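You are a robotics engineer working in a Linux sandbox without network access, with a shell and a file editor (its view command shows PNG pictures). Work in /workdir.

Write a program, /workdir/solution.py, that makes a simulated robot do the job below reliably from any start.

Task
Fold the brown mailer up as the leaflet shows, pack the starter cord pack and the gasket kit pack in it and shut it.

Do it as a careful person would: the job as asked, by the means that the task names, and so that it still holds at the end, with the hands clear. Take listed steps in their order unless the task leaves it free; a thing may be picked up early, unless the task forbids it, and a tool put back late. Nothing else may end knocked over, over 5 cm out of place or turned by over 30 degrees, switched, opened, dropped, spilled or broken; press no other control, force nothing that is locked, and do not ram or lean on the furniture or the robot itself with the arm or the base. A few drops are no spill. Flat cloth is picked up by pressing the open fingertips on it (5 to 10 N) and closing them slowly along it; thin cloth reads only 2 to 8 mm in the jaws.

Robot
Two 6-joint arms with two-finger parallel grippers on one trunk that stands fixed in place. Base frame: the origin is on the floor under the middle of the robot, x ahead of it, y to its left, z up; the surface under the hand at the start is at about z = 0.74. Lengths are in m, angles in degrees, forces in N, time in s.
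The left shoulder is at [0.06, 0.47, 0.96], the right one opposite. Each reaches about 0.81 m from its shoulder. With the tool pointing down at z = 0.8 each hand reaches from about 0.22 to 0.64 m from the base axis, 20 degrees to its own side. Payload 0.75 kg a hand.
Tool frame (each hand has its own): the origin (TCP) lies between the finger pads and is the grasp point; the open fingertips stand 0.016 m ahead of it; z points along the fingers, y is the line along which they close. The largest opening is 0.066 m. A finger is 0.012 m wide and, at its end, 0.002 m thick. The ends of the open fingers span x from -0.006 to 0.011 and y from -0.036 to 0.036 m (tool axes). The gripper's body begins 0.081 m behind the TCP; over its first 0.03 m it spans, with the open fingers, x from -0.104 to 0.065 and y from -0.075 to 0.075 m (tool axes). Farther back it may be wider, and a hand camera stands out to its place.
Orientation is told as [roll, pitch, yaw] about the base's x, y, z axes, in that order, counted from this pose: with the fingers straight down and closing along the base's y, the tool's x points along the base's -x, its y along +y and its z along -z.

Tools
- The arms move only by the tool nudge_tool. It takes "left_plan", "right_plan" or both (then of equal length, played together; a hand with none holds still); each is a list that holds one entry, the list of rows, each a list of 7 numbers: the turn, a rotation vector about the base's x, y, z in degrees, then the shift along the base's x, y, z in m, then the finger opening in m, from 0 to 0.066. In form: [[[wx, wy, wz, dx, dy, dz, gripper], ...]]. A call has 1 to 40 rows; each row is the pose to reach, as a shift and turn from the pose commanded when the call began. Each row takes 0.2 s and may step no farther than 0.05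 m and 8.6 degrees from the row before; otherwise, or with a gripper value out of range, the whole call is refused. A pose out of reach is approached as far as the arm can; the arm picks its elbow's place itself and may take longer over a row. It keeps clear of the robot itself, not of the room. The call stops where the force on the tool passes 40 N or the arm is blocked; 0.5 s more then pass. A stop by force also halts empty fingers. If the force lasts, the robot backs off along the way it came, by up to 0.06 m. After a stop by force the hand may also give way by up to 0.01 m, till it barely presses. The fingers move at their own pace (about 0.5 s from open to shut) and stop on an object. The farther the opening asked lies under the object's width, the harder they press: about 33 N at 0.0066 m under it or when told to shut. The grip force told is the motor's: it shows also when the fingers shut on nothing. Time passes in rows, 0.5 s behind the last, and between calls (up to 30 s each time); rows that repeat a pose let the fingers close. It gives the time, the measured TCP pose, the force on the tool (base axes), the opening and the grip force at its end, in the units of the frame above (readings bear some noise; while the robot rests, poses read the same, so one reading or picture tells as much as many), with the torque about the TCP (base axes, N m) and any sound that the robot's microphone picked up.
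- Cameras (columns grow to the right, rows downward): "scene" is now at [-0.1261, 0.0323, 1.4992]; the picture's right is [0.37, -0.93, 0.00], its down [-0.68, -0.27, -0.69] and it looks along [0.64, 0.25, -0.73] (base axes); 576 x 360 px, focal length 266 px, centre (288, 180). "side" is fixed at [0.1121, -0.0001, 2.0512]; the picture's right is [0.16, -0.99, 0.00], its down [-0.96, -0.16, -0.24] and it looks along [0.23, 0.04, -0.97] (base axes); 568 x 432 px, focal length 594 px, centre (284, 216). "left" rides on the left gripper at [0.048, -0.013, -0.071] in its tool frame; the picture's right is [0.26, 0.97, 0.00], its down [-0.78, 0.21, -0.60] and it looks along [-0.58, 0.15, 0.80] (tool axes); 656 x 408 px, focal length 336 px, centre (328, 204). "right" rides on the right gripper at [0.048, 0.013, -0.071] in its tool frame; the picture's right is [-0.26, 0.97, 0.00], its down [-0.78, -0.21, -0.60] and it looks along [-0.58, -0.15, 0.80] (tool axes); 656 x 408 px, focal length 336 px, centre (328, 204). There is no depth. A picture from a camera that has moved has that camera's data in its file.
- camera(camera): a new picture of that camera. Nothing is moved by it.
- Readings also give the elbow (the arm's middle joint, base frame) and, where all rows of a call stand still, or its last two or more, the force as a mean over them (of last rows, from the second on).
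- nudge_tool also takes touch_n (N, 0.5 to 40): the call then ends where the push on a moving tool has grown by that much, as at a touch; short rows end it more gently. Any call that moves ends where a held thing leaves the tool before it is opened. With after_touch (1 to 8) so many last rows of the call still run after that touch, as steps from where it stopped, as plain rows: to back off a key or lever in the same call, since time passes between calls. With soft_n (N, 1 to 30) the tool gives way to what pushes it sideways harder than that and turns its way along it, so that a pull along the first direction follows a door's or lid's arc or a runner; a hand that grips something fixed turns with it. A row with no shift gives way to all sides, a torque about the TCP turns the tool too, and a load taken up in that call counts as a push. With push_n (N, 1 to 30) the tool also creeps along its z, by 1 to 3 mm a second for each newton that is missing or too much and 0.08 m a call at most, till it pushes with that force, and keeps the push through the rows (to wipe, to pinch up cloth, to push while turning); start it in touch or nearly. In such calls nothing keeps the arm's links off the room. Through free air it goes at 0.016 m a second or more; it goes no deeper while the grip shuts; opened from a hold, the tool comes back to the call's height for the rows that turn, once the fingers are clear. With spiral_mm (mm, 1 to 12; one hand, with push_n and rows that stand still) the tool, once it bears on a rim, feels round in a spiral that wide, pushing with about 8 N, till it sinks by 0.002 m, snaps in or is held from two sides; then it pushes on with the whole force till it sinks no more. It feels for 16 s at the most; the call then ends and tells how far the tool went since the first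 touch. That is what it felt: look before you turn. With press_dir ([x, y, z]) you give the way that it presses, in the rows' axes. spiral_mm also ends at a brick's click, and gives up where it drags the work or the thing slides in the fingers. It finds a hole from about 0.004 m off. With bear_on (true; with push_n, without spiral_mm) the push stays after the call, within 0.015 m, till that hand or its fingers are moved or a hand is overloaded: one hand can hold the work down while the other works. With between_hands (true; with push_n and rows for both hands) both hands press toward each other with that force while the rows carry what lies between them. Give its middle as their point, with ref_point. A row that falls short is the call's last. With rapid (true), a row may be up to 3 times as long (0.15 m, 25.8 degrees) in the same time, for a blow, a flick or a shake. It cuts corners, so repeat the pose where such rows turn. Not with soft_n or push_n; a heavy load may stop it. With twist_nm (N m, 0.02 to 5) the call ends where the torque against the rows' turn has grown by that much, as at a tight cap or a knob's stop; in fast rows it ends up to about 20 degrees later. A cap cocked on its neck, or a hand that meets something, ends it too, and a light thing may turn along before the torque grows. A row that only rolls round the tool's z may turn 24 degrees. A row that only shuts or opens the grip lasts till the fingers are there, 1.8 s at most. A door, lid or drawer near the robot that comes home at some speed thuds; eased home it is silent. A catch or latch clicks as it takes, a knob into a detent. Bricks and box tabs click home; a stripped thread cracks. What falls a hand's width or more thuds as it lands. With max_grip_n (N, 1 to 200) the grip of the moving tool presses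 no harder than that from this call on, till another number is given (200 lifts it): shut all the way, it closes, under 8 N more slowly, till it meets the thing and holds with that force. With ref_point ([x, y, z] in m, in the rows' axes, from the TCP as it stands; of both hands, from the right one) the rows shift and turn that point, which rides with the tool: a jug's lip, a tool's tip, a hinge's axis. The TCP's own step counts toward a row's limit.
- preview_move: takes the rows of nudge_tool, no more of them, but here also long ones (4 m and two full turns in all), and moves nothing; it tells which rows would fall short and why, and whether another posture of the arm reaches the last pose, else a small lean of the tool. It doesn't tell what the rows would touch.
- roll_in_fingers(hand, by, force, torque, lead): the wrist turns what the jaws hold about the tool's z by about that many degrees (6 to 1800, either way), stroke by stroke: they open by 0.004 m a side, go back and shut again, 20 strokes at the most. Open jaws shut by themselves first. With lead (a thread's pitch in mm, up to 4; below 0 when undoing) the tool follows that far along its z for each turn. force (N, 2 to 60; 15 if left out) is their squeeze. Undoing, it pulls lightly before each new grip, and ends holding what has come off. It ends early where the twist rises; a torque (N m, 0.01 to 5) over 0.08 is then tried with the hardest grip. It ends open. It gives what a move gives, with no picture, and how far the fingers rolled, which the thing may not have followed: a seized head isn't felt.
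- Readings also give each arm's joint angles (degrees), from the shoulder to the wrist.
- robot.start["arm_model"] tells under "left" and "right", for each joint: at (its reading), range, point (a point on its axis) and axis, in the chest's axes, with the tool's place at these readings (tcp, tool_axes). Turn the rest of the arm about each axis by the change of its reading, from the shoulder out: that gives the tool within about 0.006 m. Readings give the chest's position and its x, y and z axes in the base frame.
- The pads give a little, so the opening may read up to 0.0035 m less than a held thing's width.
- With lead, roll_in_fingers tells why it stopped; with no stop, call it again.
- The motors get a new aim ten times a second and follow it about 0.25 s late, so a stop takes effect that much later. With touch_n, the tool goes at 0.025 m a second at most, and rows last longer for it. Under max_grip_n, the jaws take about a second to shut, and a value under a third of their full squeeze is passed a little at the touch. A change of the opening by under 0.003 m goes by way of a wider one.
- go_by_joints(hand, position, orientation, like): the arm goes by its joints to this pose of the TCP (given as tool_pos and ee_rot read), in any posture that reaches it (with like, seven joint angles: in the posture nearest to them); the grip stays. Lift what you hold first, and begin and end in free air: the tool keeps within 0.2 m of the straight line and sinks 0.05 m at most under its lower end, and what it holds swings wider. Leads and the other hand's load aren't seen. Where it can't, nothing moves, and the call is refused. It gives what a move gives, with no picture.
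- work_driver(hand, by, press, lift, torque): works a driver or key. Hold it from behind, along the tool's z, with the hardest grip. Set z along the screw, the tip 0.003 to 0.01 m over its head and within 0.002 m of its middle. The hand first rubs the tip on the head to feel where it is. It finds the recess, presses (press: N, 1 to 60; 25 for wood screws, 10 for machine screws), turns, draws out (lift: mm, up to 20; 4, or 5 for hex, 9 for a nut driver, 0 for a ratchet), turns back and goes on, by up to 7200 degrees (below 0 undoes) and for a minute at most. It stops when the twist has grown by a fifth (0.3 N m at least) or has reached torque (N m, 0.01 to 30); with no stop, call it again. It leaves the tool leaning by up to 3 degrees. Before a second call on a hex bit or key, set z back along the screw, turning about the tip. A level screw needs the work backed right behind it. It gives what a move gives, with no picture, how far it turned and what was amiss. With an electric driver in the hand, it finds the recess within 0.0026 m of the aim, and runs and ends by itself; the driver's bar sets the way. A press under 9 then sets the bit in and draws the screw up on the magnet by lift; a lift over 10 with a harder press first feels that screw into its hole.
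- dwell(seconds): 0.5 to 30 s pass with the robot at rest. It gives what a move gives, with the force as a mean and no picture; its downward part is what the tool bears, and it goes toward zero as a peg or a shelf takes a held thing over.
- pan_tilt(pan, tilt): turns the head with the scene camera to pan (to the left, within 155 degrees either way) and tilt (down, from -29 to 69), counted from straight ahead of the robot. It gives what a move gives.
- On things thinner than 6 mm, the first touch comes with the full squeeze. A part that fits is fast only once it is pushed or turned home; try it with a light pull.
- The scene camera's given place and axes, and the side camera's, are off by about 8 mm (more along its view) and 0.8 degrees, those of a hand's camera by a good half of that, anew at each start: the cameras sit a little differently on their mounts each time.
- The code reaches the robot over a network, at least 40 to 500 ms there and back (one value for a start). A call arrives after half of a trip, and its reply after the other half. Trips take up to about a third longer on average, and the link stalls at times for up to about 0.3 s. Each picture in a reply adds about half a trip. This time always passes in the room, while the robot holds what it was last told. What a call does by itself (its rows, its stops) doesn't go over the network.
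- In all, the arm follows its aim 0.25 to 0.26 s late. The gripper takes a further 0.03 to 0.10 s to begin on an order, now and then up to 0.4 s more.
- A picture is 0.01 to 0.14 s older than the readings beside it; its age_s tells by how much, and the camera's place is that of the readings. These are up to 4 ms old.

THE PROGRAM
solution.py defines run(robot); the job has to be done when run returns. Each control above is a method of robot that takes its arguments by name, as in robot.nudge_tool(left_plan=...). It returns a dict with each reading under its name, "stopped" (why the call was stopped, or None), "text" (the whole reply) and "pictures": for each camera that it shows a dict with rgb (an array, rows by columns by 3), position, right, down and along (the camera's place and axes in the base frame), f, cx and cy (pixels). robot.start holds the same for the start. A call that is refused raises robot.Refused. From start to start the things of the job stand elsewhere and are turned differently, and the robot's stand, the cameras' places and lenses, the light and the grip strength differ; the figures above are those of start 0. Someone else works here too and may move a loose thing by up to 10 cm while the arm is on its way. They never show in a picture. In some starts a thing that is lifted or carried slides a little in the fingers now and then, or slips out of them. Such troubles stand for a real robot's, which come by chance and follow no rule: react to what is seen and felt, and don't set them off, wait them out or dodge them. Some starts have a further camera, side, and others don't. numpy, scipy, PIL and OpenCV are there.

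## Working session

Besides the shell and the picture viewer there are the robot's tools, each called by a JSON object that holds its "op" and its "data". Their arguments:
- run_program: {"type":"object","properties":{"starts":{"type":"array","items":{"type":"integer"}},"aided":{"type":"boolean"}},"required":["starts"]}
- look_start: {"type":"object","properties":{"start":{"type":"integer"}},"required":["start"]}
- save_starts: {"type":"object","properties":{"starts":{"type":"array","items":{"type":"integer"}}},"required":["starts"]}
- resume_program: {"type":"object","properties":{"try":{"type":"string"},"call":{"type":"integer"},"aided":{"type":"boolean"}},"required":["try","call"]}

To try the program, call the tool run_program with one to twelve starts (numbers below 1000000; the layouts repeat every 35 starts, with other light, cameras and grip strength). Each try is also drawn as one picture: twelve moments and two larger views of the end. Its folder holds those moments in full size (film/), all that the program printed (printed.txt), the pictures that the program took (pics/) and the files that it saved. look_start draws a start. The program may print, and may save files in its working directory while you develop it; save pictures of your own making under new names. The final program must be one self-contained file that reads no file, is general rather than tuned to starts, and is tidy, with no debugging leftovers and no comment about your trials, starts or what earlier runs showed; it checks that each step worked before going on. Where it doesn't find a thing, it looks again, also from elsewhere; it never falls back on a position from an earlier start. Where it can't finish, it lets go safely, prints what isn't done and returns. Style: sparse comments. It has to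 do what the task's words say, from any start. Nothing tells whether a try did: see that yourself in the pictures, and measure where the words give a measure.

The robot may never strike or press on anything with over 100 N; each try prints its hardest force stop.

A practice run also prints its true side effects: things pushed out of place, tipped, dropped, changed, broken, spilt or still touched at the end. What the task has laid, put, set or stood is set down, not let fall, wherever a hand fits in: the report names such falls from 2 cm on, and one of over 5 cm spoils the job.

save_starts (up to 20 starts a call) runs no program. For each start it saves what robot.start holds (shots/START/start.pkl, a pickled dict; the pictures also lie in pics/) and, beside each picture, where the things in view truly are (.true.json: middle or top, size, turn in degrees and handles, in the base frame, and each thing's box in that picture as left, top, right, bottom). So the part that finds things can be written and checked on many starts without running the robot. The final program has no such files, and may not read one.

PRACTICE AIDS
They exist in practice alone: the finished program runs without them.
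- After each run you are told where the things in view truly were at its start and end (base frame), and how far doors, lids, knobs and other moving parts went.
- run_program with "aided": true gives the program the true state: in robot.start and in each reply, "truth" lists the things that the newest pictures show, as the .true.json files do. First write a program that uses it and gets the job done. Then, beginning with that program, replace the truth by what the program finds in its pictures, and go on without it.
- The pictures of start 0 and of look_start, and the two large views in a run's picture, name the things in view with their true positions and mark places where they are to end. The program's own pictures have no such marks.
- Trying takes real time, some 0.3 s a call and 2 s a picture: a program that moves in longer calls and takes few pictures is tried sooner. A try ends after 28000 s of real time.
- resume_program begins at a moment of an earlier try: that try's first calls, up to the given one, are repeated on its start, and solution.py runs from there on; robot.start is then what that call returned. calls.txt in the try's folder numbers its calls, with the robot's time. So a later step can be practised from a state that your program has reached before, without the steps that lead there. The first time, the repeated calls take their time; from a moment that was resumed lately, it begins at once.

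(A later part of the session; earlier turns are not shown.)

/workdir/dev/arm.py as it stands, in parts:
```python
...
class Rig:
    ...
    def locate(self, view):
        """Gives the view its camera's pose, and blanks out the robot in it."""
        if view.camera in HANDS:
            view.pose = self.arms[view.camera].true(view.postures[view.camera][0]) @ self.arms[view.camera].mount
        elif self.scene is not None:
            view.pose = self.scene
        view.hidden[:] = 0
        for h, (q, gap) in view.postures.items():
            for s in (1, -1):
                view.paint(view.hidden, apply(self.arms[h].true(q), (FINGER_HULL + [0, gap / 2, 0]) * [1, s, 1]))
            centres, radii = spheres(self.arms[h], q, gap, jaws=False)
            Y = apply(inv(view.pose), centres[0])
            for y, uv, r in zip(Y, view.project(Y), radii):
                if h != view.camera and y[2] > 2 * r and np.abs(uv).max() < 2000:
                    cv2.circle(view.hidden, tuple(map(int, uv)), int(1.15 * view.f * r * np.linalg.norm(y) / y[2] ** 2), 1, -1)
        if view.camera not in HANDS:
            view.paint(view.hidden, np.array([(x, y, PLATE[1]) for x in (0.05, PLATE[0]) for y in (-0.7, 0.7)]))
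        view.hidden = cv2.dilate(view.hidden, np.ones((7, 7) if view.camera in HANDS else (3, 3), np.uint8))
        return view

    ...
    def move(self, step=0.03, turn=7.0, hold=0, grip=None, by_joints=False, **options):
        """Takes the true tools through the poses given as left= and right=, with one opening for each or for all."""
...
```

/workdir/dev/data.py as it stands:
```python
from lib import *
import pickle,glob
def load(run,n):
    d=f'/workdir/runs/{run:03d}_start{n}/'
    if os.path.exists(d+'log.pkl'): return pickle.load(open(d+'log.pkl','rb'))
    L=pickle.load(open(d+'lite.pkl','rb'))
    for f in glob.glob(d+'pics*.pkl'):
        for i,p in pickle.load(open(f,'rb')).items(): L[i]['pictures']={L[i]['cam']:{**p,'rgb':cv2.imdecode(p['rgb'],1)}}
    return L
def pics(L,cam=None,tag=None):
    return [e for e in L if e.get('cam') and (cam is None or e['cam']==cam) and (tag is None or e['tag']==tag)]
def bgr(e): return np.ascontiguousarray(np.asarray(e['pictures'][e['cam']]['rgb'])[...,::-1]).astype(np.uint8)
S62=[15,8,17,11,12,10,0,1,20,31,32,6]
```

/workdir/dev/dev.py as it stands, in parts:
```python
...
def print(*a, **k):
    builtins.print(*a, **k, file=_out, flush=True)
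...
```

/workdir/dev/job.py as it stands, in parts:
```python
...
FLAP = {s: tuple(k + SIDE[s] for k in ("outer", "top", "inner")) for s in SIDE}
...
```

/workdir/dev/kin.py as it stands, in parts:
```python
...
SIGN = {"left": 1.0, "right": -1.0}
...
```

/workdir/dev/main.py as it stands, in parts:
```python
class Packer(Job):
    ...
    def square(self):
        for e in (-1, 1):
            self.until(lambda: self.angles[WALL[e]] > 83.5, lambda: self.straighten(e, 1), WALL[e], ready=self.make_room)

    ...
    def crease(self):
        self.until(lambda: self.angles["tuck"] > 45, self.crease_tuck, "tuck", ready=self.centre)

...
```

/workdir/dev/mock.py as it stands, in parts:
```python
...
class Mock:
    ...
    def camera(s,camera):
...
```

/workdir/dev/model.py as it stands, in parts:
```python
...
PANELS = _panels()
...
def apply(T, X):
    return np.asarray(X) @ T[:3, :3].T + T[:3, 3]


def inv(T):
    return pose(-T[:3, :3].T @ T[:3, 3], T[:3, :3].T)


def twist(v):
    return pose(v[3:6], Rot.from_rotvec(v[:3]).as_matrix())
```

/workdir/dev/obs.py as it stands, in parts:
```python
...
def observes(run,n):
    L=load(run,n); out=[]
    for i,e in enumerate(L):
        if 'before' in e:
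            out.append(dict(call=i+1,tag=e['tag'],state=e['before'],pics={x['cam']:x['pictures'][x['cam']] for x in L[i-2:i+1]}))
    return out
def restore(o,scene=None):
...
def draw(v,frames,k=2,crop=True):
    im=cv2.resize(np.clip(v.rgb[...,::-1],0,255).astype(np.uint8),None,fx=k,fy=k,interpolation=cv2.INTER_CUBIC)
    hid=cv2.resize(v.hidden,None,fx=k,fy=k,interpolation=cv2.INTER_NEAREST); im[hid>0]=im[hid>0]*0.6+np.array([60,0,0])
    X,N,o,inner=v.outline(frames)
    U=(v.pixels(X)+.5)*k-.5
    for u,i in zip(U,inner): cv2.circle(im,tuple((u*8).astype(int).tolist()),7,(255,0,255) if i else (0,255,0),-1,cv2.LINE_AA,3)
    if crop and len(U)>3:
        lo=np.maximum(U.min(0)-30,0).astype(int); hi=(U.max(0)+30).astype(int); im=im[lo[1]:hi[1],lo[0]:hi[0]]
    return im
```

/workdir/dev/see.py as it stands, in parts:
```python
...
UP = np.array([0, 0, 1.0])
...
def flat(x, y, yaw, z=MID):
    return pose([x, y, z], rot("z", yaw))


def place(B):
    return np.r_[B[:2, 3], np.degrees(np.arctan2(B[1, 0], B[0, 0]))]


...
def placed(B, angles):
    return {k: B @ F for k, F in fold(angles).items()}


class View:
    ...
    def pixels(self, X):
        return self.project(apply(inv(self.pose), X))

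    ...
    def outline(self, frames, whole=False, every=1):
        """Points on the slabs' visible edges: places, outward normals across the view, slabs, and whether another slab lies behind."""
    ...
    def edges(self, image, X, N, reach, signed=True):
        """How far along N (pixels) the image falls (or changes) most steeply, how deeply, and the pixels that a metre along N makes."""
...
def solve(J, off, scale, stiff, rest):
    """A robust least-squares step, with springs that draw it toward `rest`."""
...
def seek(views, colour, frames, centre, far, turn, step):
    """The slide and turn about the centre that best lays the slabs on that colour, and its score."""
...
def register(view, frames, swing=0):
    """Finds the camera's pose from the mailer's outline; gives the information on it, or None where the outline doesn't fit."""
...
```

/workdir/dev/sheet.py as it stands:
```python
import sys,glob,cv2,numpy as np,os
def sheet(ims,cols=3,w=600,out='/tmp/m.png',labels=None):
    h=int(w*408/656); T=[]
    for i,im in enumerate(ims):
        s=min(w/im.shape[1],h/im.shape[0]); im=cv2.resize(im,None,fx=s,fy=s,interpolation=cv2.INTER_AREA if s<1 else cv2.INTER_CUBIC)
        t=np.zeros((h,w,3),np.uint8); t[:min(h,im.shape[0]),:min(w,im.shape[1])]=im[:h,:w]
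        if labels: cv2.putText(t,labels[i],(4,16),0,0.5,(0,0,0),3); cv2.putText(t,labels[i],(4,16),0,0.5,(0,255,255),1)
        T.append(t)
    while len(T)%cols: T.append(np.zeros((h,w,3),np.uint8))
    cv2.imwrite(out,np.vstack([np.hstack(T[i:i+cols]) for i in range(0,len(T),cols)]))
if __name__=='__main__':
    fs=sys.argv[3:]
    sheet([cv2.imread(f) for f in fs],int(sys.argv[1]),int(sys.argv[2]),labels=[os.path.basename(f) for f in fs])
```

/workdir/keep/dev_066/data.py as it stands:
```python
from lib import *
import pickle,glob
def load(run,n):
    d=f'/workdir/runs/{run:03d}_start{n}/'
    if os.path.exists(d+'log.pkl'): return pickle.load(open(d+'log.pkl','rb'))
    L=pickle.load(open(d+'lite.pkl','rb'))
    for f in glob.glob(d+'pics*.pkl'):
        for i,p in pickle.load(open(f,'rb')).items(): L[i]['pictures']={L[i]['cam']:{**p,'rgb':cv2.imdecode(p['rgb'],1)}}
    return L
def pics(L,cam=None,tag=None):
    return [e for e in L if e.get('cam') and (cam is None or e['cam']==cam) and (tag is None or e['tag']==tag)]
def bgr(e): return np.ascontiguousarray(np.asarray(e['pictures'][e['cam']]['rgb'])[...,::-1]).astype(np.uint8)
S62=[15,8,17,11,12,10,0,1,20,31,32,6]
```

View /tmp/m.png

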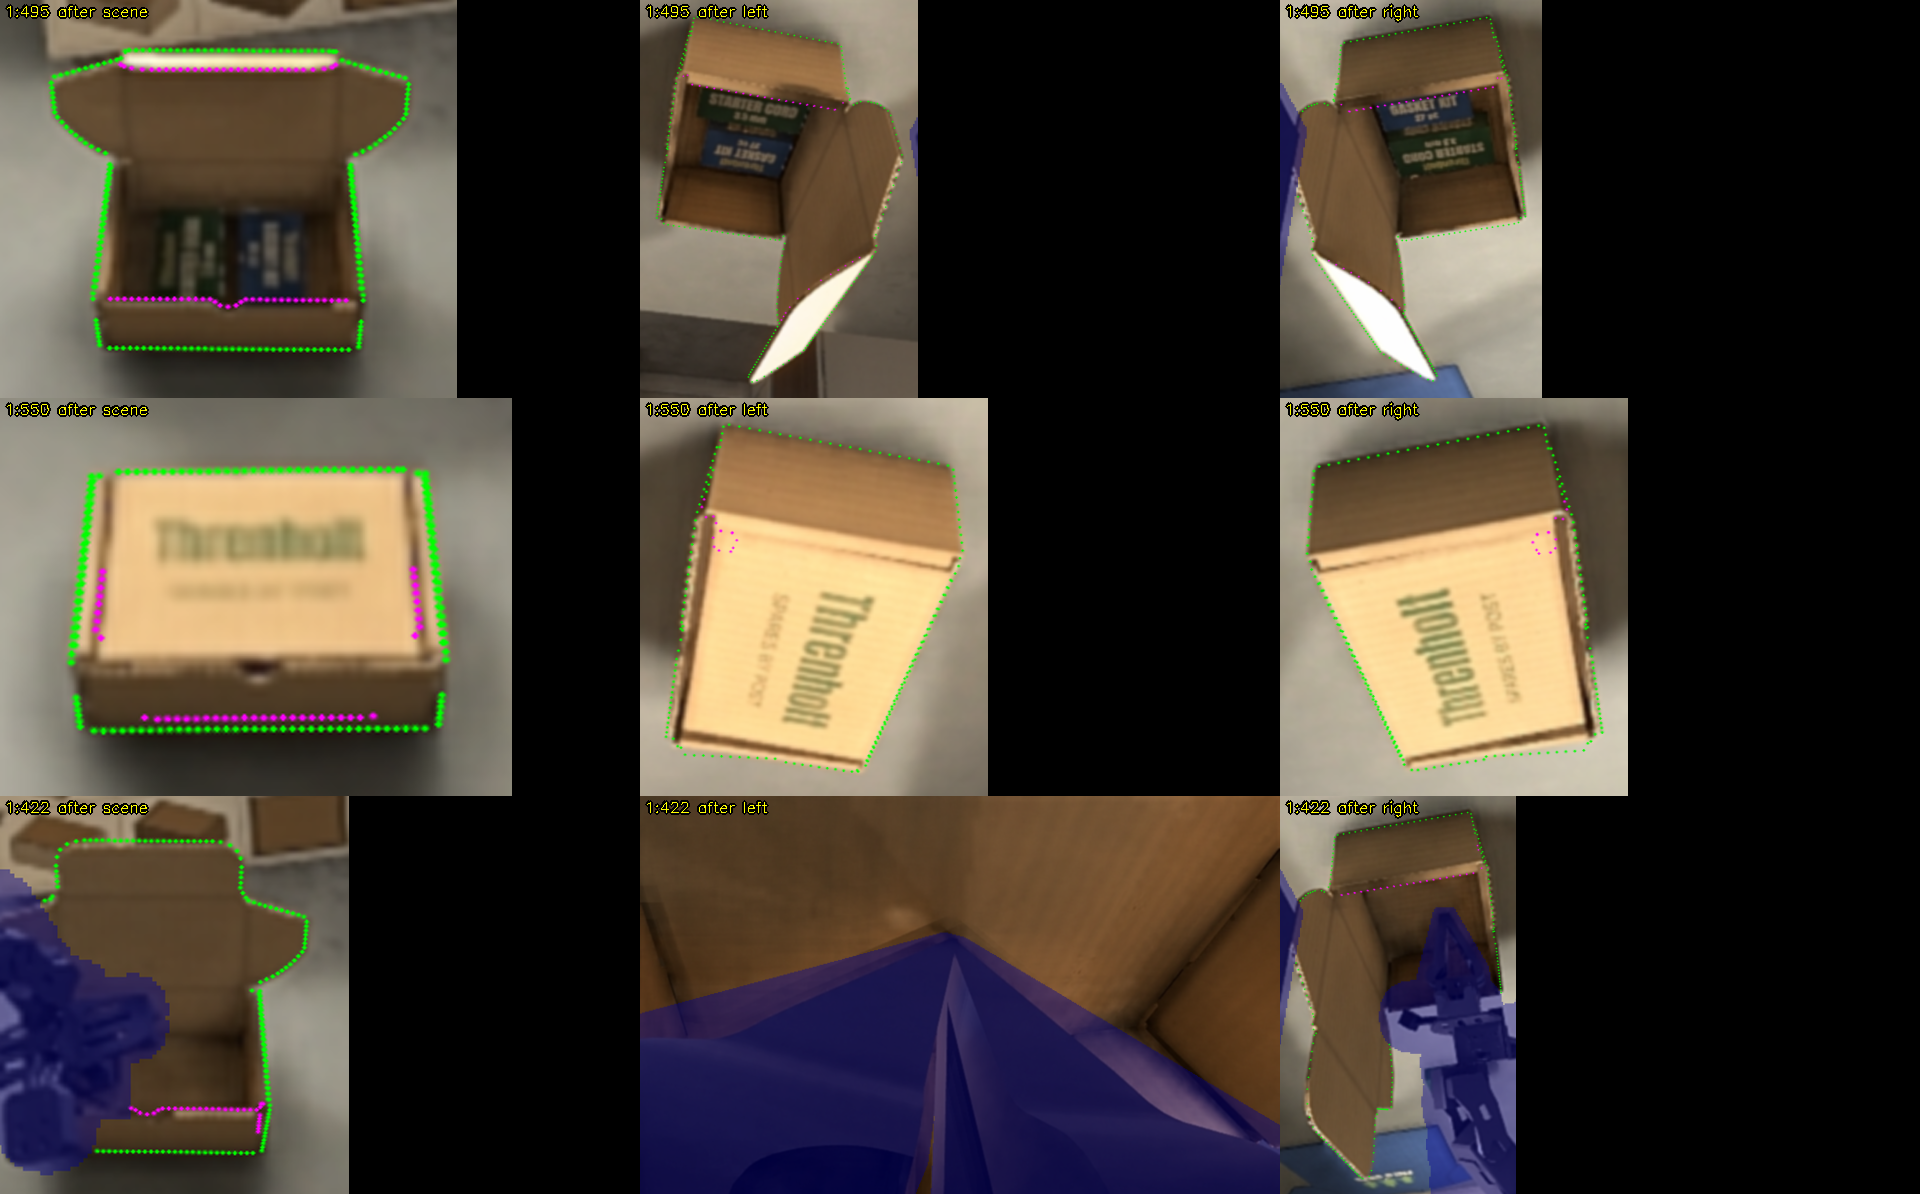

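```bash
cd /workdir/dev; cat > track.py <<'EOF'


HINGES = [k for k in PANELS if k != "base"]
DOUBT, INNER, NOISE = 0.7, 0.4, 1.5
SLACK = {True: [0.002] * 3 + [0.0006] * 3, False: [0.0008] * 3 + [0.0006] * 3}
SWINGS = {"front": (0, 100, 4), "back": (0, 100, 1.3), "lid": (-12, 94, 1.7), "tuck": (0, 110, 5), "fear": (-25, 110, 5), "bear": (-25, 110, 5), "wing": (0, 95, 5)}
ROLLS = [(o, t, r - t) for o in range(0, 91, 9) for r in range(0, min(40 + 2 * o, 181), 12) for t in [np.interp(r, [0, 20, 60, 130, 180], [0, 3, 36, 68, 80])]]


def lineage(k):
    return [k] + lineage(PANELS[k][0]) if k else []


MOVED_BY = np.array([[h in lineage(k) for h in HINGES] for k in PANELS])


def measure(view, frames, tolerance, every=1):
    """The mailer's visible edge points, and how far off (pixels) and how clearly the picture shows each."""
    X, N, owners, inner = view.outline(frames, every=every)
    if len(X) < 5:
        return None
    px = view.f / np.median(apply(inv(view.pose), X)[:, 2])
    reach = float(np.clip(np.ceil(tolerance * px), 2, 25))
    off, height, gain = view.edges(view.sharp["card"], X, N, reach)
    clarity = height / 0.25
    if inner.any():
        off[inner], height, _ = view.edges(view.shade, X[inner], N[inner], reach, False)
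        clarity[inner] = height / 0.2
    return X, N, owners, inner, off, np.clip(2 * clarity - 0.6, 0, 1), gain, reach


class Fit:
    """A guess at the mailer's place and crease angles, held against some views."""

    def __init__(self, views, B, angles):
        self.views, self.B, self.angles = views, B, angles

    def rated(self, tolerance=0.002, every=1):
        found = self.due = 1e-6
        for view in self.views:
            if seen := measure(view, placed(self.B, self.angles), tolerance, every):
                *_, off, clarity, gain, reach = seen
                w = np.minimum(gain * 0.0015, 1)
                found, self.due = found + w @ (clarity * np.exp(-(off / reach) ** 2)), self.due + w.sum()
        self.share, self.merit = found / self.due, found - BIAS * self.due
        return self

    def refined(self, doubt, tolerances=(0.008, 0.008, 0.005, 0.003, 0.002), without=()):
        """Lays the edges on those in the pictures; doubt gives the degrees by which creases may be off."""
        views, n = [copy.copy(v) for v in self.views], 3 + len(HINGES)
        x = start = np.r_[place(self.B), [self.angles[k] for k in HINGES], np.zeros(6 * len(views))]
        spread = np.r_[0.01, 0.01, 4, [doubt.get(k, DOUBT) for k in HINGES], np.concatenate([SLACK[v.camera in SIGN] for v in views])]
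        for tolerance in tolerances:
            frames, rows = placed(flat(*x[:3]), dict(zip(HINGES, x[3:]))), [np.zeros((0, len(x) + 2))]
            axes = np.array([UP] + [frames[k][:3, :3] @ PANELS[k][2] for k in HINGES])
            pivots = np.array([frames["base"][:3, 3]] + [apply(frames[k], PANELS[k][1]) for k in HINGES])
            trusted = ~MOVED_BY[:, [k in without for k in HINGES]].any(1)
            for i, view in enumerate(views):
                view.pose = view.home @ inv(twist(x[n + 6 * i:][:6]))
                if seen := measure(view, frames, tolerance):
                    X, N, owners, inner, off, clarity, gain, reach = seen
                    g, W = N * gain[:, None], inv(view.pose)
                    J = np.zeros((len(X), len(x)))
                    J[:, :2] = g[:, :2]
                    J[:, 2:n] = np.radians(np.einsum("phc,pc->ph", np.cross(axes, X[:, None] - pivots), g))
                    J[:, 3:n] *= MOVED_BY[owners]
                    J[:, n + 6 * i:][:, :6] = np.hstack([np.cross(apply(W, X), g @ W[:3, :3].T), g @ W[:3, :3].T])
                    w = np.sqrt(clarity * trusted[owners] * np.minimum(gain * 0.0015, 1) * np.where(inner, INNER, 1)) * NOISE / reach
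                    rows.append(w[:, None] * np.column_stack([J, off, np.full(len(X), 0.3 * reach)]))
            A = np.vstack(rows)
            x = x + solve(A[:, :-2], A[:, -2], A[:, -1] + 1e-9, spread ** -2.0, start - x)
        return Fit(views, flat(*x[:3]), dict(zip(HINGES, x[3:]))).rated()

    def found_anew(self, creases):
        """Searches the table for the mailer, by the panels that these creases don't move."""
        frames = {k: F for k, F in placed(self.B, self.angles).items() if not set(lineage(k)) & set(creases)}
        fit = self
        for far, turn, step in ((0.15, 48, 0.012), (0.018, 6, 0.006)):
            frames = {k: F for k, F in placed(fit.B, self.angles).items() if k in frames}
            fit = Fit(self.views, seek(self.views, "card", frames, fit.B[:3, 3], far, turn, step)[0] @ fit.B, self.angles)
        return fit.refined({}, (0.014, 0.014, 0.008, 0.005, 0.003), creases)

    def swung(self, crease):
        """Tries the crease (a side flap's three together) through its whole swing."""
        kind, side = crease.rstrip("LR"), crease[-1]
        if kind == "outer":
            guesses, tolerance = [{k + side: a for k, a in zip(("outer", "top", "inner"), roll)} for roll in ROLLS], 0.005
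        else:
            guesses, tolerance = [{crease: a} for a in np.arange(*SWINGS[kind])], 0.003
        fit = best(*(Fit(self.views, self.B, {**self.angles, **g}).rated(tolerance, 2) for g in guesses))
        return fit.refined(dict.fromkeys(guesses[0], 4), (tolerance, tolerance, 0.002))


BIAS = 0.45


def best(*fits):
    return max(fits, key=lambda fit: fit.merit)


def follow(views, B, angles, creases):
    """The best fit to the views, from this expectation; the given creases may stand anywhere."""
    loose = [k for k in HINGES if k in creases or k[:3] in ("top", "inn") and "outer" + k[-1] in creases]
    doubt, guess = dict.fromkeys(loose, 4), Fit(views, B, angles)
    fit = best(guess.refined(doubt), guess.refined({}, without=loose))
    tries = [fit] if fit.share > 0.8 else [fit, guess.found_anew(loose)]
    for i, fit in enumerate(tries):
        for k in creases:
            other = fit.swung(k)
            fit = other if other.merit > fit.merit + 3 else fit
        tries[i] = best(fit, fit.refined(doubt, (0.004, 0.002)))
    return best(*tries)
EOF
sed -i 's/        view.hidden\[:\] = 0/        view.home, view.hidden[:] = view.pose, 0/' arm.py
cat > t64.py <<'EOF'
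from obs import *
import time
for a in sys.argv[2:]: exec(a)
def fix(o,j,T):
    d=list(T['doubt']); tag=o['tag']
    if tag=='side lifted': d=['outer'+d[0][-1]]
    if tag=='side stood': j.angles.update(zip(FLAP[1 if d[0][-1]=='L' else -1],(42,3,17)))
    if tag=='side creased': j.angles.update(zip(FLAP[1 if d[0][-1]=='L' else -1],(48,20,16)))
    if tag=='wings in': j.angles.update(back=89,lid=38); T['A']['back']=89
    if tag=='tucked': j.angles.update(lid=71,tuck=99,wingL=88,wingR=88)
    if tag=='astride': j.angles.update(tuck=64)
    if 'wingL' in d: j.angles.update(lid=92,tuck=86); d=['lid']
    return d
if __name__=='__main__':
  for n in map(int,sys.argv[1].split(',')):
    O=observes(66,n); j,V,T=restore(O[0]); register(V[0],placed(j.B,{}),4); scene=V[0].pose; mine=dict.fromkeys(HINGES,0.); last=dict(mine); t=time.time(); E=[]
    for o in O:
        j,V,T=restore(o,scene); d=fix(o,j,T)
        V=[v for v in V if v.camera=='scene' or SIGN[v.camera] not in j.holding]
        A0={k:mine[k] if j.angles[k]==last.get(k,0) else j.angles[k] for k in HINGES}
        F=follow(V,j.B,A0,d); mine=F.angles; last=dict(pickle.loads(o['state'])[3]['A']); A=mine
        e=place(inv(T['Bc'])@F.B)*[1e3,1e3,1]; E.append(e)
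        bad=' '.join(f"{k}={T['A'].get(k,0):.0f}{A[k]-T['A'].get(k,0):+.1f}" for k in HINGES if abs(A[k]-T['A'].get(k,0))>(4.5 if k[:3] in('top','inn') else 3))
        if bad!=globals().get('pb') and bad or np.hypot(*e[:2])>2.5 or abs(e[2])>1.3 or F.share<.72: print(n,o['call'],o['tag'].ljust(12),np.round(e,1),'%.2f %3d'%(F.share,F.due),d,bad)
        pb=bad
    print('start',n,'rms',np.sqrt(np.mean(np.square(E),0)).round(2),'time %.0f'%(time.time()-t))
EOF
export OMP_NUM_THREADS=1; python3 t64.py 1,10,12 > /tmp/a.txt 2>&1 & python3 t64.py 15,20,31 > /tmp/b.txt 2>&1; wait; cat /tmp/a.txt /tmp/b.txt | cut -c1-170
```

```text
1 160 after        [ 0.  -0.6 -0.2] 0.90 711 ['front', 'fearL'] fearR=-8+7.9
1 165 confirm      [-0.1 -0.2 -0.2] 0.92 394 [] fearR=-8+7.7
1 171 held         [-0.1 -0.3 -0.2] 0.90 340 [] fearR=-8+7.6
1 180 ear lifted   [-0.4  0.4  0. ] 0.93 210 ['bearR'] fearR=-8+7.4
1 197 after        [-0.9 -0.  -0.6] 0.86 688 ['back', 'bearR'] fearR=-8+6.0 bearL=-10+9.2
1 202 confirm      [-0.4 -0.  -0.8] 0.87 509 [] fearR=-8+4.3 bearL=-10+9.1
1 213 after        [-0.7  0.  -0.3] 0.89 678 [] bearL=-10+8.9
1 238 after        [-0.2 -0.4 -0.4] 0.85 356 ['bearR', 'back'] bearL=-10+8.8
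1 260 confirm      [ 0.5  0.3 -0. ] 0.82 417 [] bearL=-10+8.7
1 266 held inside  [0.9 0.3 0.1] 0.83 336 [] bearL=-10+8.5
1 550 after        [-0.1  0.6  0.1] 0.93 450 ['lid'] lid=93-6.6
start 1 rms [0.59 0.53 0.36] time 48
10 162 after        [-0.8  0.5  0.1] 0.91 736 ['front', 'fearR'] fearL=-8+7.2
10 167 confirm      [-0.7  0.3  0.1] 0.89 414 [] fearL=-8+7.1
10 182 ear lifted   [-0.2  1.  -0.5] 0.92 234 ['bearL'] fearL=-8+6.9
10 199 after        [-1.5  1.   0. ] 0.83 715 ['back', 'bearL'] fearL=-8+6.8 bearR=-9+9.9
10 204 confirm      [-1.2  0.7  0.2] 0.81 556 [] fearL=-8+6.2 bearR=-9+9.9
10 215 after        [-1.3  0.4 -0.6] 0.86 724 [] fearL=-8+5.7 bearR=-9+9.7
10 220 confirm      [-0.4  0.1 -0.8] 0.85 430 [] fearL=-8+5.5 bearR=-9+9.5
10 226 held inside  [ 0.2  0.7 -0.9] 0.84 368 [] fearL=-8+5.4 bearR=-9+9.4
10 240 after        [-0.4  0.2 -0.7] 0.86 417 ['bearR', 'back'] fearL=-8+5.2
10 254 after        [-0.7 -0.4 -0.6] 0.85 448 ['fearR', 'front'] fearL=-8+5.1
10 262 confirm      [-0.4 -0.1 -0.3] 0.82 444 [] fearL=-8+4.4
10 268 held inside  [-0.5  0.7 -0.2] 0.85 372 [] fearL=-8+3.3
10 349 side creased [-0.5  0.4  0.3] 0.88 409 ['outerL'] innerL=19-5.2
10 387 side lifted  [-0.4 -0.2 -0.7] 0.86 185 ['outerR'] topR=-1-4.8 innerR=-0+7.0
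10 395 after        [-0.1 -0.4 -1. ] 0.88 407 ['outerR'] topR=-1-6.0 innerR=-0+5.3
10 424 side creased [ 0.   0.4 -0.3] 0.84 391 ['outerR'] topR=20-4.8 innerR=16+5.8
10 570 after        [ 0.1  0.6 -0.8] 0.93 471 ['lid'] lid=93-4.9
start 10 rms [0.59 0.73 0.47] time 49
12 140 after        [-0.3  0.9 -0.5] 0.91 695 ['front', 'fearR'] fearL=-7+5.8
12 145 confirm      [-0.5  0.5 -0.5] 0.92 430 [] fearL=-7+5.6
12 151 held         [-1.1  0.8 -0.6] 0.94 335 [] fearL=-7+5.4
12 160 ear lifted   [-0.8  0.2  0.1] 0.95 214 ['bearL'] fearL=-7+5.3
12 177 after        [-1.2  0.4 -0.3] 0.90 705 ['back', 'bearL'] bearR=-9+9.4
12 193 after        [-1.5 -0.1  0.2] 0.90 680 [] bearR=-9+9.1
12 198 confirm      [-0.6 -0.5 -0. ] 0.85 427 [] bearR=-9+9.0
12 204 held inside  [-0.8  0.3  0.1] 0.83 349 [] bearR=-9+8.7
12 218 after        [-0.5  0.5 -0.8] 0.85 376 ['bearR', 'back'] bearR=92-3.5
12 232 after        [-1.1 -0.1 -0.7] 0.85 405 ['fearR', 'front'] fearR=88-8.0 bearR=92-3.5
12 240 confirm      [-0.5  0.3 -0.5] 0.84 404 [] fearR=88-8.0 bearR=92-3.4
12 260 after        [-0.5 -0.3 -0.6] 0.88 352 ['bearL', 'back'] fearR=88-7.9 bearR=91-3.3
12 298 after        [-1.2  0.6  0.3] 0.90 398 ['back'] fearR=88-7.9 bearL=86+3.9 bearR=91-3.3
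12 307 side lifted  [-0.6 -0.1 -0.3] 0.92 192 ['outerL'] fearR=88-7.8 bearL=86+3.7 bearR=91-3.3
12 317 side stood   [-0.3 -0.1 -0.1] 0.92 404 ['outerL'] fearR=88-7.8 bearR=91-3.2
12 352 confirm      [-1.6 -1.3  0.1] 0.82 436 [] fearR=88-7.7 bearR=91-3.1
12 367 side lifted  [-0.9  0.6 -0.3] 0.86 167 ['outerR'] fearR=87-7.5 bearR=91-3.1
12 377 side stood   [-1.1  2.4 -0.4] 0.85 383 ['outerR'] fearR=88-7.8
12 404 after        [ 0.   2.  -0.5] 0.84 317 ['outerR'] fearR=90-9.8 outerR=90-3.1
12 411 before pack  [-1.1  0.8 -0.2] 0.85 640 [] fearR=90-10.0
12 416 over pack 1  [-0.6  1.7 -0.3] 0.85 387 [] fearR=90-10.1
12 424 carried 1    [-0.1  1.7 -0.2] 0.80 381 [] fearR=90-10.2
12 433 after        [-0.5  1.3 -0.3] 0.85 641 [] fearR=90-10.3
12 450 carried -1   [ 0.6  1.1 -0.2] 0.86 352 [] fearR=90-10.2
12 464 confirm      [-0.9  0.3 -0. ] 0.83 609 [] fearR=90-10.1
12 477 after        [-0.1  1.3 -0.5] 0.70 692 ['tuck'] fearR=90-10.0
12 485 confirm      [-1.   1.  -0.7] 0.85 285 [] fearR=90-9.9
12 505 over lid     [ 0.1  0.  -0.7] 0.68 180 [] fearR=90-9.9
12 516 astride      [-0.4  0.4 -0.8] 0.70 387 [] fearR=90-9.9
12 532 after        [-0.7  0.7 -0.1] 0.93 453 ['lid'] lid=92-6.9 fearR=90-10.0
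start 12 rms [0.77 0.86 0.4 ] time 45
15 140 after        [-0.8  0.7  0.3] 0.86 737 ['front', 'fearL'] front=86-4.0 fearR=-8+6.9
15 145 confirm      [-0.9  0.7  0.3] 0.83 404 [] front=86-3.1 fearR=-8+6.2
15 151 held         [-1.   0.8  0.4] 0.83 359 [] fearR=-8+5.6
15 160 ear lifted   [-0.9  0.4 -0.4] 0.90 232 ['bearR'] fearR=-8+5.5
15 177 after        [-0.9  1.5  0.1] 0.79 734 ['back', 'bearR'] bearL=-10+11.4
15 202 after        [-0.3  0.7  0.2] 0.76 408 ['bearR', 'back'] bearL=-10+11.3
15 219 after        [-0.6  1.2  0.4] 0.81 744 [] bearL=-10+11.2
15 244 after        [-1.   1.1  0.2] 0.78 421 ['fearR', 'front'] fearR=89-7.4 bearL=-10+11.2
15 252 confirm      [0.3 1.7 0.5] 0.75 454 [] fearR=89-7.3 bearL=-10+11.1
15 258 held inside  [0.5 0.7 0.6] 0.76 370 [] fearR=89-7.3 bearL=-10+10.9
15 272 after        [0.2 0.1 0.3] 0.77 407 ['bearL', 'back'] fearR=89-7.2
15 286 after        [0.3 1.  0.4] 0.83 440 ['fearL', 'front'] fearL=89-3.1 fearR=89-7.2
15 298 after        [0.6 1.1 0.2] 0.82 441 ['front'] fearL=89-3.2 fearR=89-7.2
15 310 after        [0.4 1.5 0.6] 0.80 433 ['back'] fearL=89-3.0 fearR=89-7.2 bearL=87+8.1
15 319 side lifted  [1.3 0.5 0. ] 0.75 206 ['outerL'] fearR=88-7.1 bearL=87+8.1
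15 329 side stood   [0.9 0.6 0. ] 0.84 437 ['outerL'] fearR=88-7.1 bearL=90+5.1
15 339 side creased [0.9 1.2 0. ] 0.84 403 ['outerL'] fearR=88-7.1 bearL=90+4.5
15 356 after        [ 0.2 -0.6  0.4] 0.85 353 ['outerL'] fearL=90-3.1 fearR=88-7.0 bearL=90+5.2
15 370 held inside  [ 0.6  0.8 -0.3] 0.79 397 [] fearL=90-3.1 fearR=88-7.1 bearL=90+5.2
15 379 side lifted  [ 0.7  1.8 -0.7] 0.78 189 ['outerR'] fearL=90-3.1 fearR=88-6.8 bearL=90+5.2
15 389 side stood   [ 0.2  2.1 -0.9] 0.77 399 ['outerR'] fearL=90-3.1 fearR=89-7.2 bearL=90+5.2
15 399 side creased [ 0.5  3.1 -0.9] 0.74 372 ['outerR'] fearL=90-3.1 fearR=89-7.3 bearL=90+5.2 innerR=18+6.4
15 416 after        [ 1.8  3.6 -0.4] 0.73 316 ['outerR'] fearL=90-3.1 fearR=90-8.1 bearL=90+5.2 outerR=90-3.2
15 423 before pack  [0.2 1.1 0.3] 0.82 653 [] fearL=90-3.1 fearR=90-8.2 bearL=90+5.2
15 428 over pack 1  [ 1.1  2.5 -0.2] 0.78 398 [] fearL=90-3.1 fearR=90-8.4 bearL=90+5.2
15 433 over pack 1  [ 1.   2.8 -0.1] 0.80 365 [] fearL=90-3.1 fearR=90-8.5 bearL=90+5.2
15 441 carried 1    [ 1.5  3.2 -0.5] 0.73 380 [] fearL=90-3.1 fearR=90-8.6 bearL=90+5.2
15 476 after        [0.8 1.2 0.1] 0.80 667 [] fearL=90-3.1 fearR=90-8.7 bearL=90+5.2
15 481 confirm      [ 1.4  1.1 -0. ] 0.74 636 [] fearL=90-3.1 fearR=90-8.8 bearL=90+5.2
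15 494 after        [-0.1  1.3 -0.1] 0.64 731 ['tuck'] fearL=90-3.1 fearR=90-8.9 bearL=90+5.2
15 502 confirm      [ 0.8  2.3 -0.2] 0.71 282 [] fearL=90-3.1 fearR=90-8.8 bearL=90+5.2
15 514 wings in     [0.3 0.4 0.1] 0.71 168 ['lid', 'tuck'] fearL=90-3.1 fearR=90-8.8 bearL=90+5.2
15 522 over lid     [ 1.8  1.3 -0.3] 0.57 197 [] fearL=90-3.1 fearR=90-8.8 bearL=90+5.2
15 533 astride      [ 0.1  2.3 -0.2] 0.66 411 [] fearL=90-3.1 fearR=90-8.9 bearL=90+5.2
15 538 tucked       [ 2.6  1.5 -0.8] 0.67 294 [] fearL=90-3.1 fearR=90-9.0 bearL=90+5.2
15 549 after        [ 0.4  0.9 -0.1] 0.88 466 ['lid'] lid=93-5.7 fearL=90-3.1 fearR=90-8.9 bearL=90+5.2
start 15 rms [0.87 1.41 0.35] time 88
20 159 after        [-1.6  0.5 -0.2] 0.91 693 ['front', 'fearL'] fearR=-8+7.0
20 164 confirm      [-1.5  0.4 -0.1] 0.91 382 [] fearR=-8+6.5
20 170 held         [-1.5 -0.5 -0.1] 0.90 325 [] fearR=-8+6.2
20 196 after        [-1.2  0.5 -0.6] 0.84 723 ['back', 'bearR'] fearR=-8+3.5 bearL=-10+10.3
20 201 confirm      [-0.2  1.5 -0.8] 0.85 538 [] bearL=-10+10.3
20 212 after        [-1.4  1.  -0.4] 0.86 728 [] bearL=-10+10.1
20 237 after        [-0.8  3.  -0.3] 0.79 415 ['bearR', 'back'] bearL=-10+10.1
20 251 after        [-1.4  1.7 -0.3] 0.81 449 ['fearR', 'front'] fearR=88-8.2 bearL=-9+10.0
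20 259 confirm      [-0.8  0.   0. ] 0.84 448 [] fearR=88-8.2 bearL=-9+9.8
20 265 held inside  [-0.2  0.7 -0. ] 0.85 381 [] fearR=88-8.2 bearL=-9+9.6
20 279 after        [-0.7  0.  -0.2] 0.88 422 ['bearL', 'back'] fearR=88-8.2
20 293 after        [-0.   0.5 -0.2] 0.87 453 ['fearL', 'front'] fearR=88-8.1
20 336 side stood   [ 0.2 -0.7 -0.3] 0.87 452 ['outerL'] fearR=88-8.0
20 361 after        [ 0.2 -1.  -0.7] 0.89 365 ['outerL'] fearR=88-7.9
20 375 held inside  [-0.5  3.  -0.2] 0.78 403 [] fearR=88-7.9
20 384 side lifted  [-0.3  1.1 -0.1] 0.79 185 ['outerR'] fearR=88-7.8
20 394 side stood   [-0.2  3.2 -0.5] 0.80 420 ['outerR'] fearR=88-8.1
20 404 side creased [-0.2  3.4 -0.8] 0.79 369 ['outerR'] fearR=88-8.2
20 421 after        [-0.9  3.  -0.5] 0.81 337 ['outerR'] fearR=90-9.4
20 428 before pack  [-1.4  0.7 -0.1] 0.83 680 [] fearR=90-9.3
20 433 over pack 1  [-0.7  2.  -0.3] 0.81 408 [] fearR=90-9.5
20 441 carried 1    [-0.5  2.  -0.5] 0.77 404 [] fearR=90-9.8
20 494 after        [-1.4  0.8 -0.1] 0.86 748 ['tuck'] fearR=90-9.7
20 502 confirm      [-0.6  0.8 -0. ] 0.82 293 [] fearR=90-9.6
20 549 after        [-0.7  0.9 -0.2] 0.94 505 ['lid'] lid=93-3.1 fearR=90-9.6
start 20 rms [0.85 1.31 0.33] time 56
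31 198 after        [-0.3  0.6  0.3] 0.88 683 ['front', 'fearR'] front=86-3.4 fearL=-8+7.4
31 203 confirm      [-0.5  0.2  0.3] 0.88 388 [] fearL=-8+7.0
31 209 held         [ 0.1 -0.2  0.3] 0.90 334 [] fearL=-8+6.6
31 218 ear lifted   [-0.5  0.8  0.6] 0.94 228 ['bearL'] fearL=-8+6.4
31 235 after        [-0.8  1.4  0.4] 0.85 696 ['back', 'bearL'] fearL=-8+4.0 bearR=-9+9.7
31 240 confirm      [-0.2  1.1  0.5] 0.89 512 [] bearR=-9+9.6
31 251 after        [-1.4  1.2  0.7] 0.90 674 [] bearR=-9+9.5
31 256 confirm      [-0.2  0.7  0.6] 0.85 412 [] bearR=-9+9.3
31 262 held inside  [-0.3  0.9  0.5] 0.83 348 [] bearR=-9+9.1
31 318 after        [0.1 1.  0.8] 0.86 354 ['bearL', 'back'] bearL=92-3.1
31 375 side stood   [-0.1 -0.1  0.1] 0.88 400 ['outerL'] innerL=12+4.8
31 385 side creased [0.5 0.7 0.2] 0.88 354 ['outerL'] innerL=12+4.6
31 436 side stood   [ 0.8  1.9 -0.3] 0.88 389 ['outerR'] outerR=44+5.3 innerR=13-8.0
31 446 side creased [ 0.2  0.8 -0.1] 0.84 343 ['outerR'] topR=26-4.6
31 463 after        [ 1.8  3.1 -0.4] 0.82 320 ['outerR'] outerR=90-3.0
31 475 over pack 1  [ 1.1  2.4 -0.2] 0.83 394 [] 
31 483 carried 1    [ 1.9  3.3 -0.3] 0.79 384 [] 
31 536 after        [-0.2  1.   0.1] 0.70 688 ['tuck'] 
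31 591 after        [0.1 0.4 0.4] 0.94 455 ['lid'] lid=93-7.2
start 31 rms [0.64 1.09 0.43] time 76
```

```bash
cd /workdir/dev; cat > t65.py <<'EOF'
from obs import *
ims=[];lab=[]
for a in sys.argv[2:]:
    n,c,cam=a.split(':'); n=int(n);c=int(c); O=observes(66,n); j,V,T=restore(O[0]); register(V[0],placed(j.B,{}),4); scene=V[0].pose
    o=[o for o in O if o['call']==c][0]; j,V,T=restore(o,scene)
    DOUBT=0.01
    F=Fit([v for v in V if v.camera=='scene' or SIGN[v.camera] not in j.holding],T['Bc'],{k:T['A'].get(k,0) for k in HINGES}).refined({})
    v=[v for v in F.views if v.camera[0]==cam][0]; v.rgb=np.asarray(o['pics'][v.camera]['rgb'],np.float32)
    fr=placed(F.B,F.angles); k=8; im=draw(v,fr,k,False); c=(v.pixels(apply(F.B,eval(sys.argv[1])))*k).astype(int); w=(480,300) if cam!='s' else (360,225)
    ims.append(im[max(0,c[1]-w[1]):c[1]+w[1],max(0,c[0]-w[0]):c[0]+w[0]]); lab.append(f"{a} {o['tag']} {place(inv(T['Bc'])@F.B).round(4)}")
sheet(ims,2,900,labels=lab)
EOF
sed -i 's/cv2.circle(im,tuple((u\*8).astype(int).tolist()),7,/cv2.circle(im,tuple((u*8).astype(int).tolist()),7 if k<5 else 14,/' obs.py
OMP_NUM_THREADS=1 python3 t65.py "[0,-.085,.04]" 12:232:r 20:251:r 20:421:r 20:428:s
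```

```text
(no output)
```

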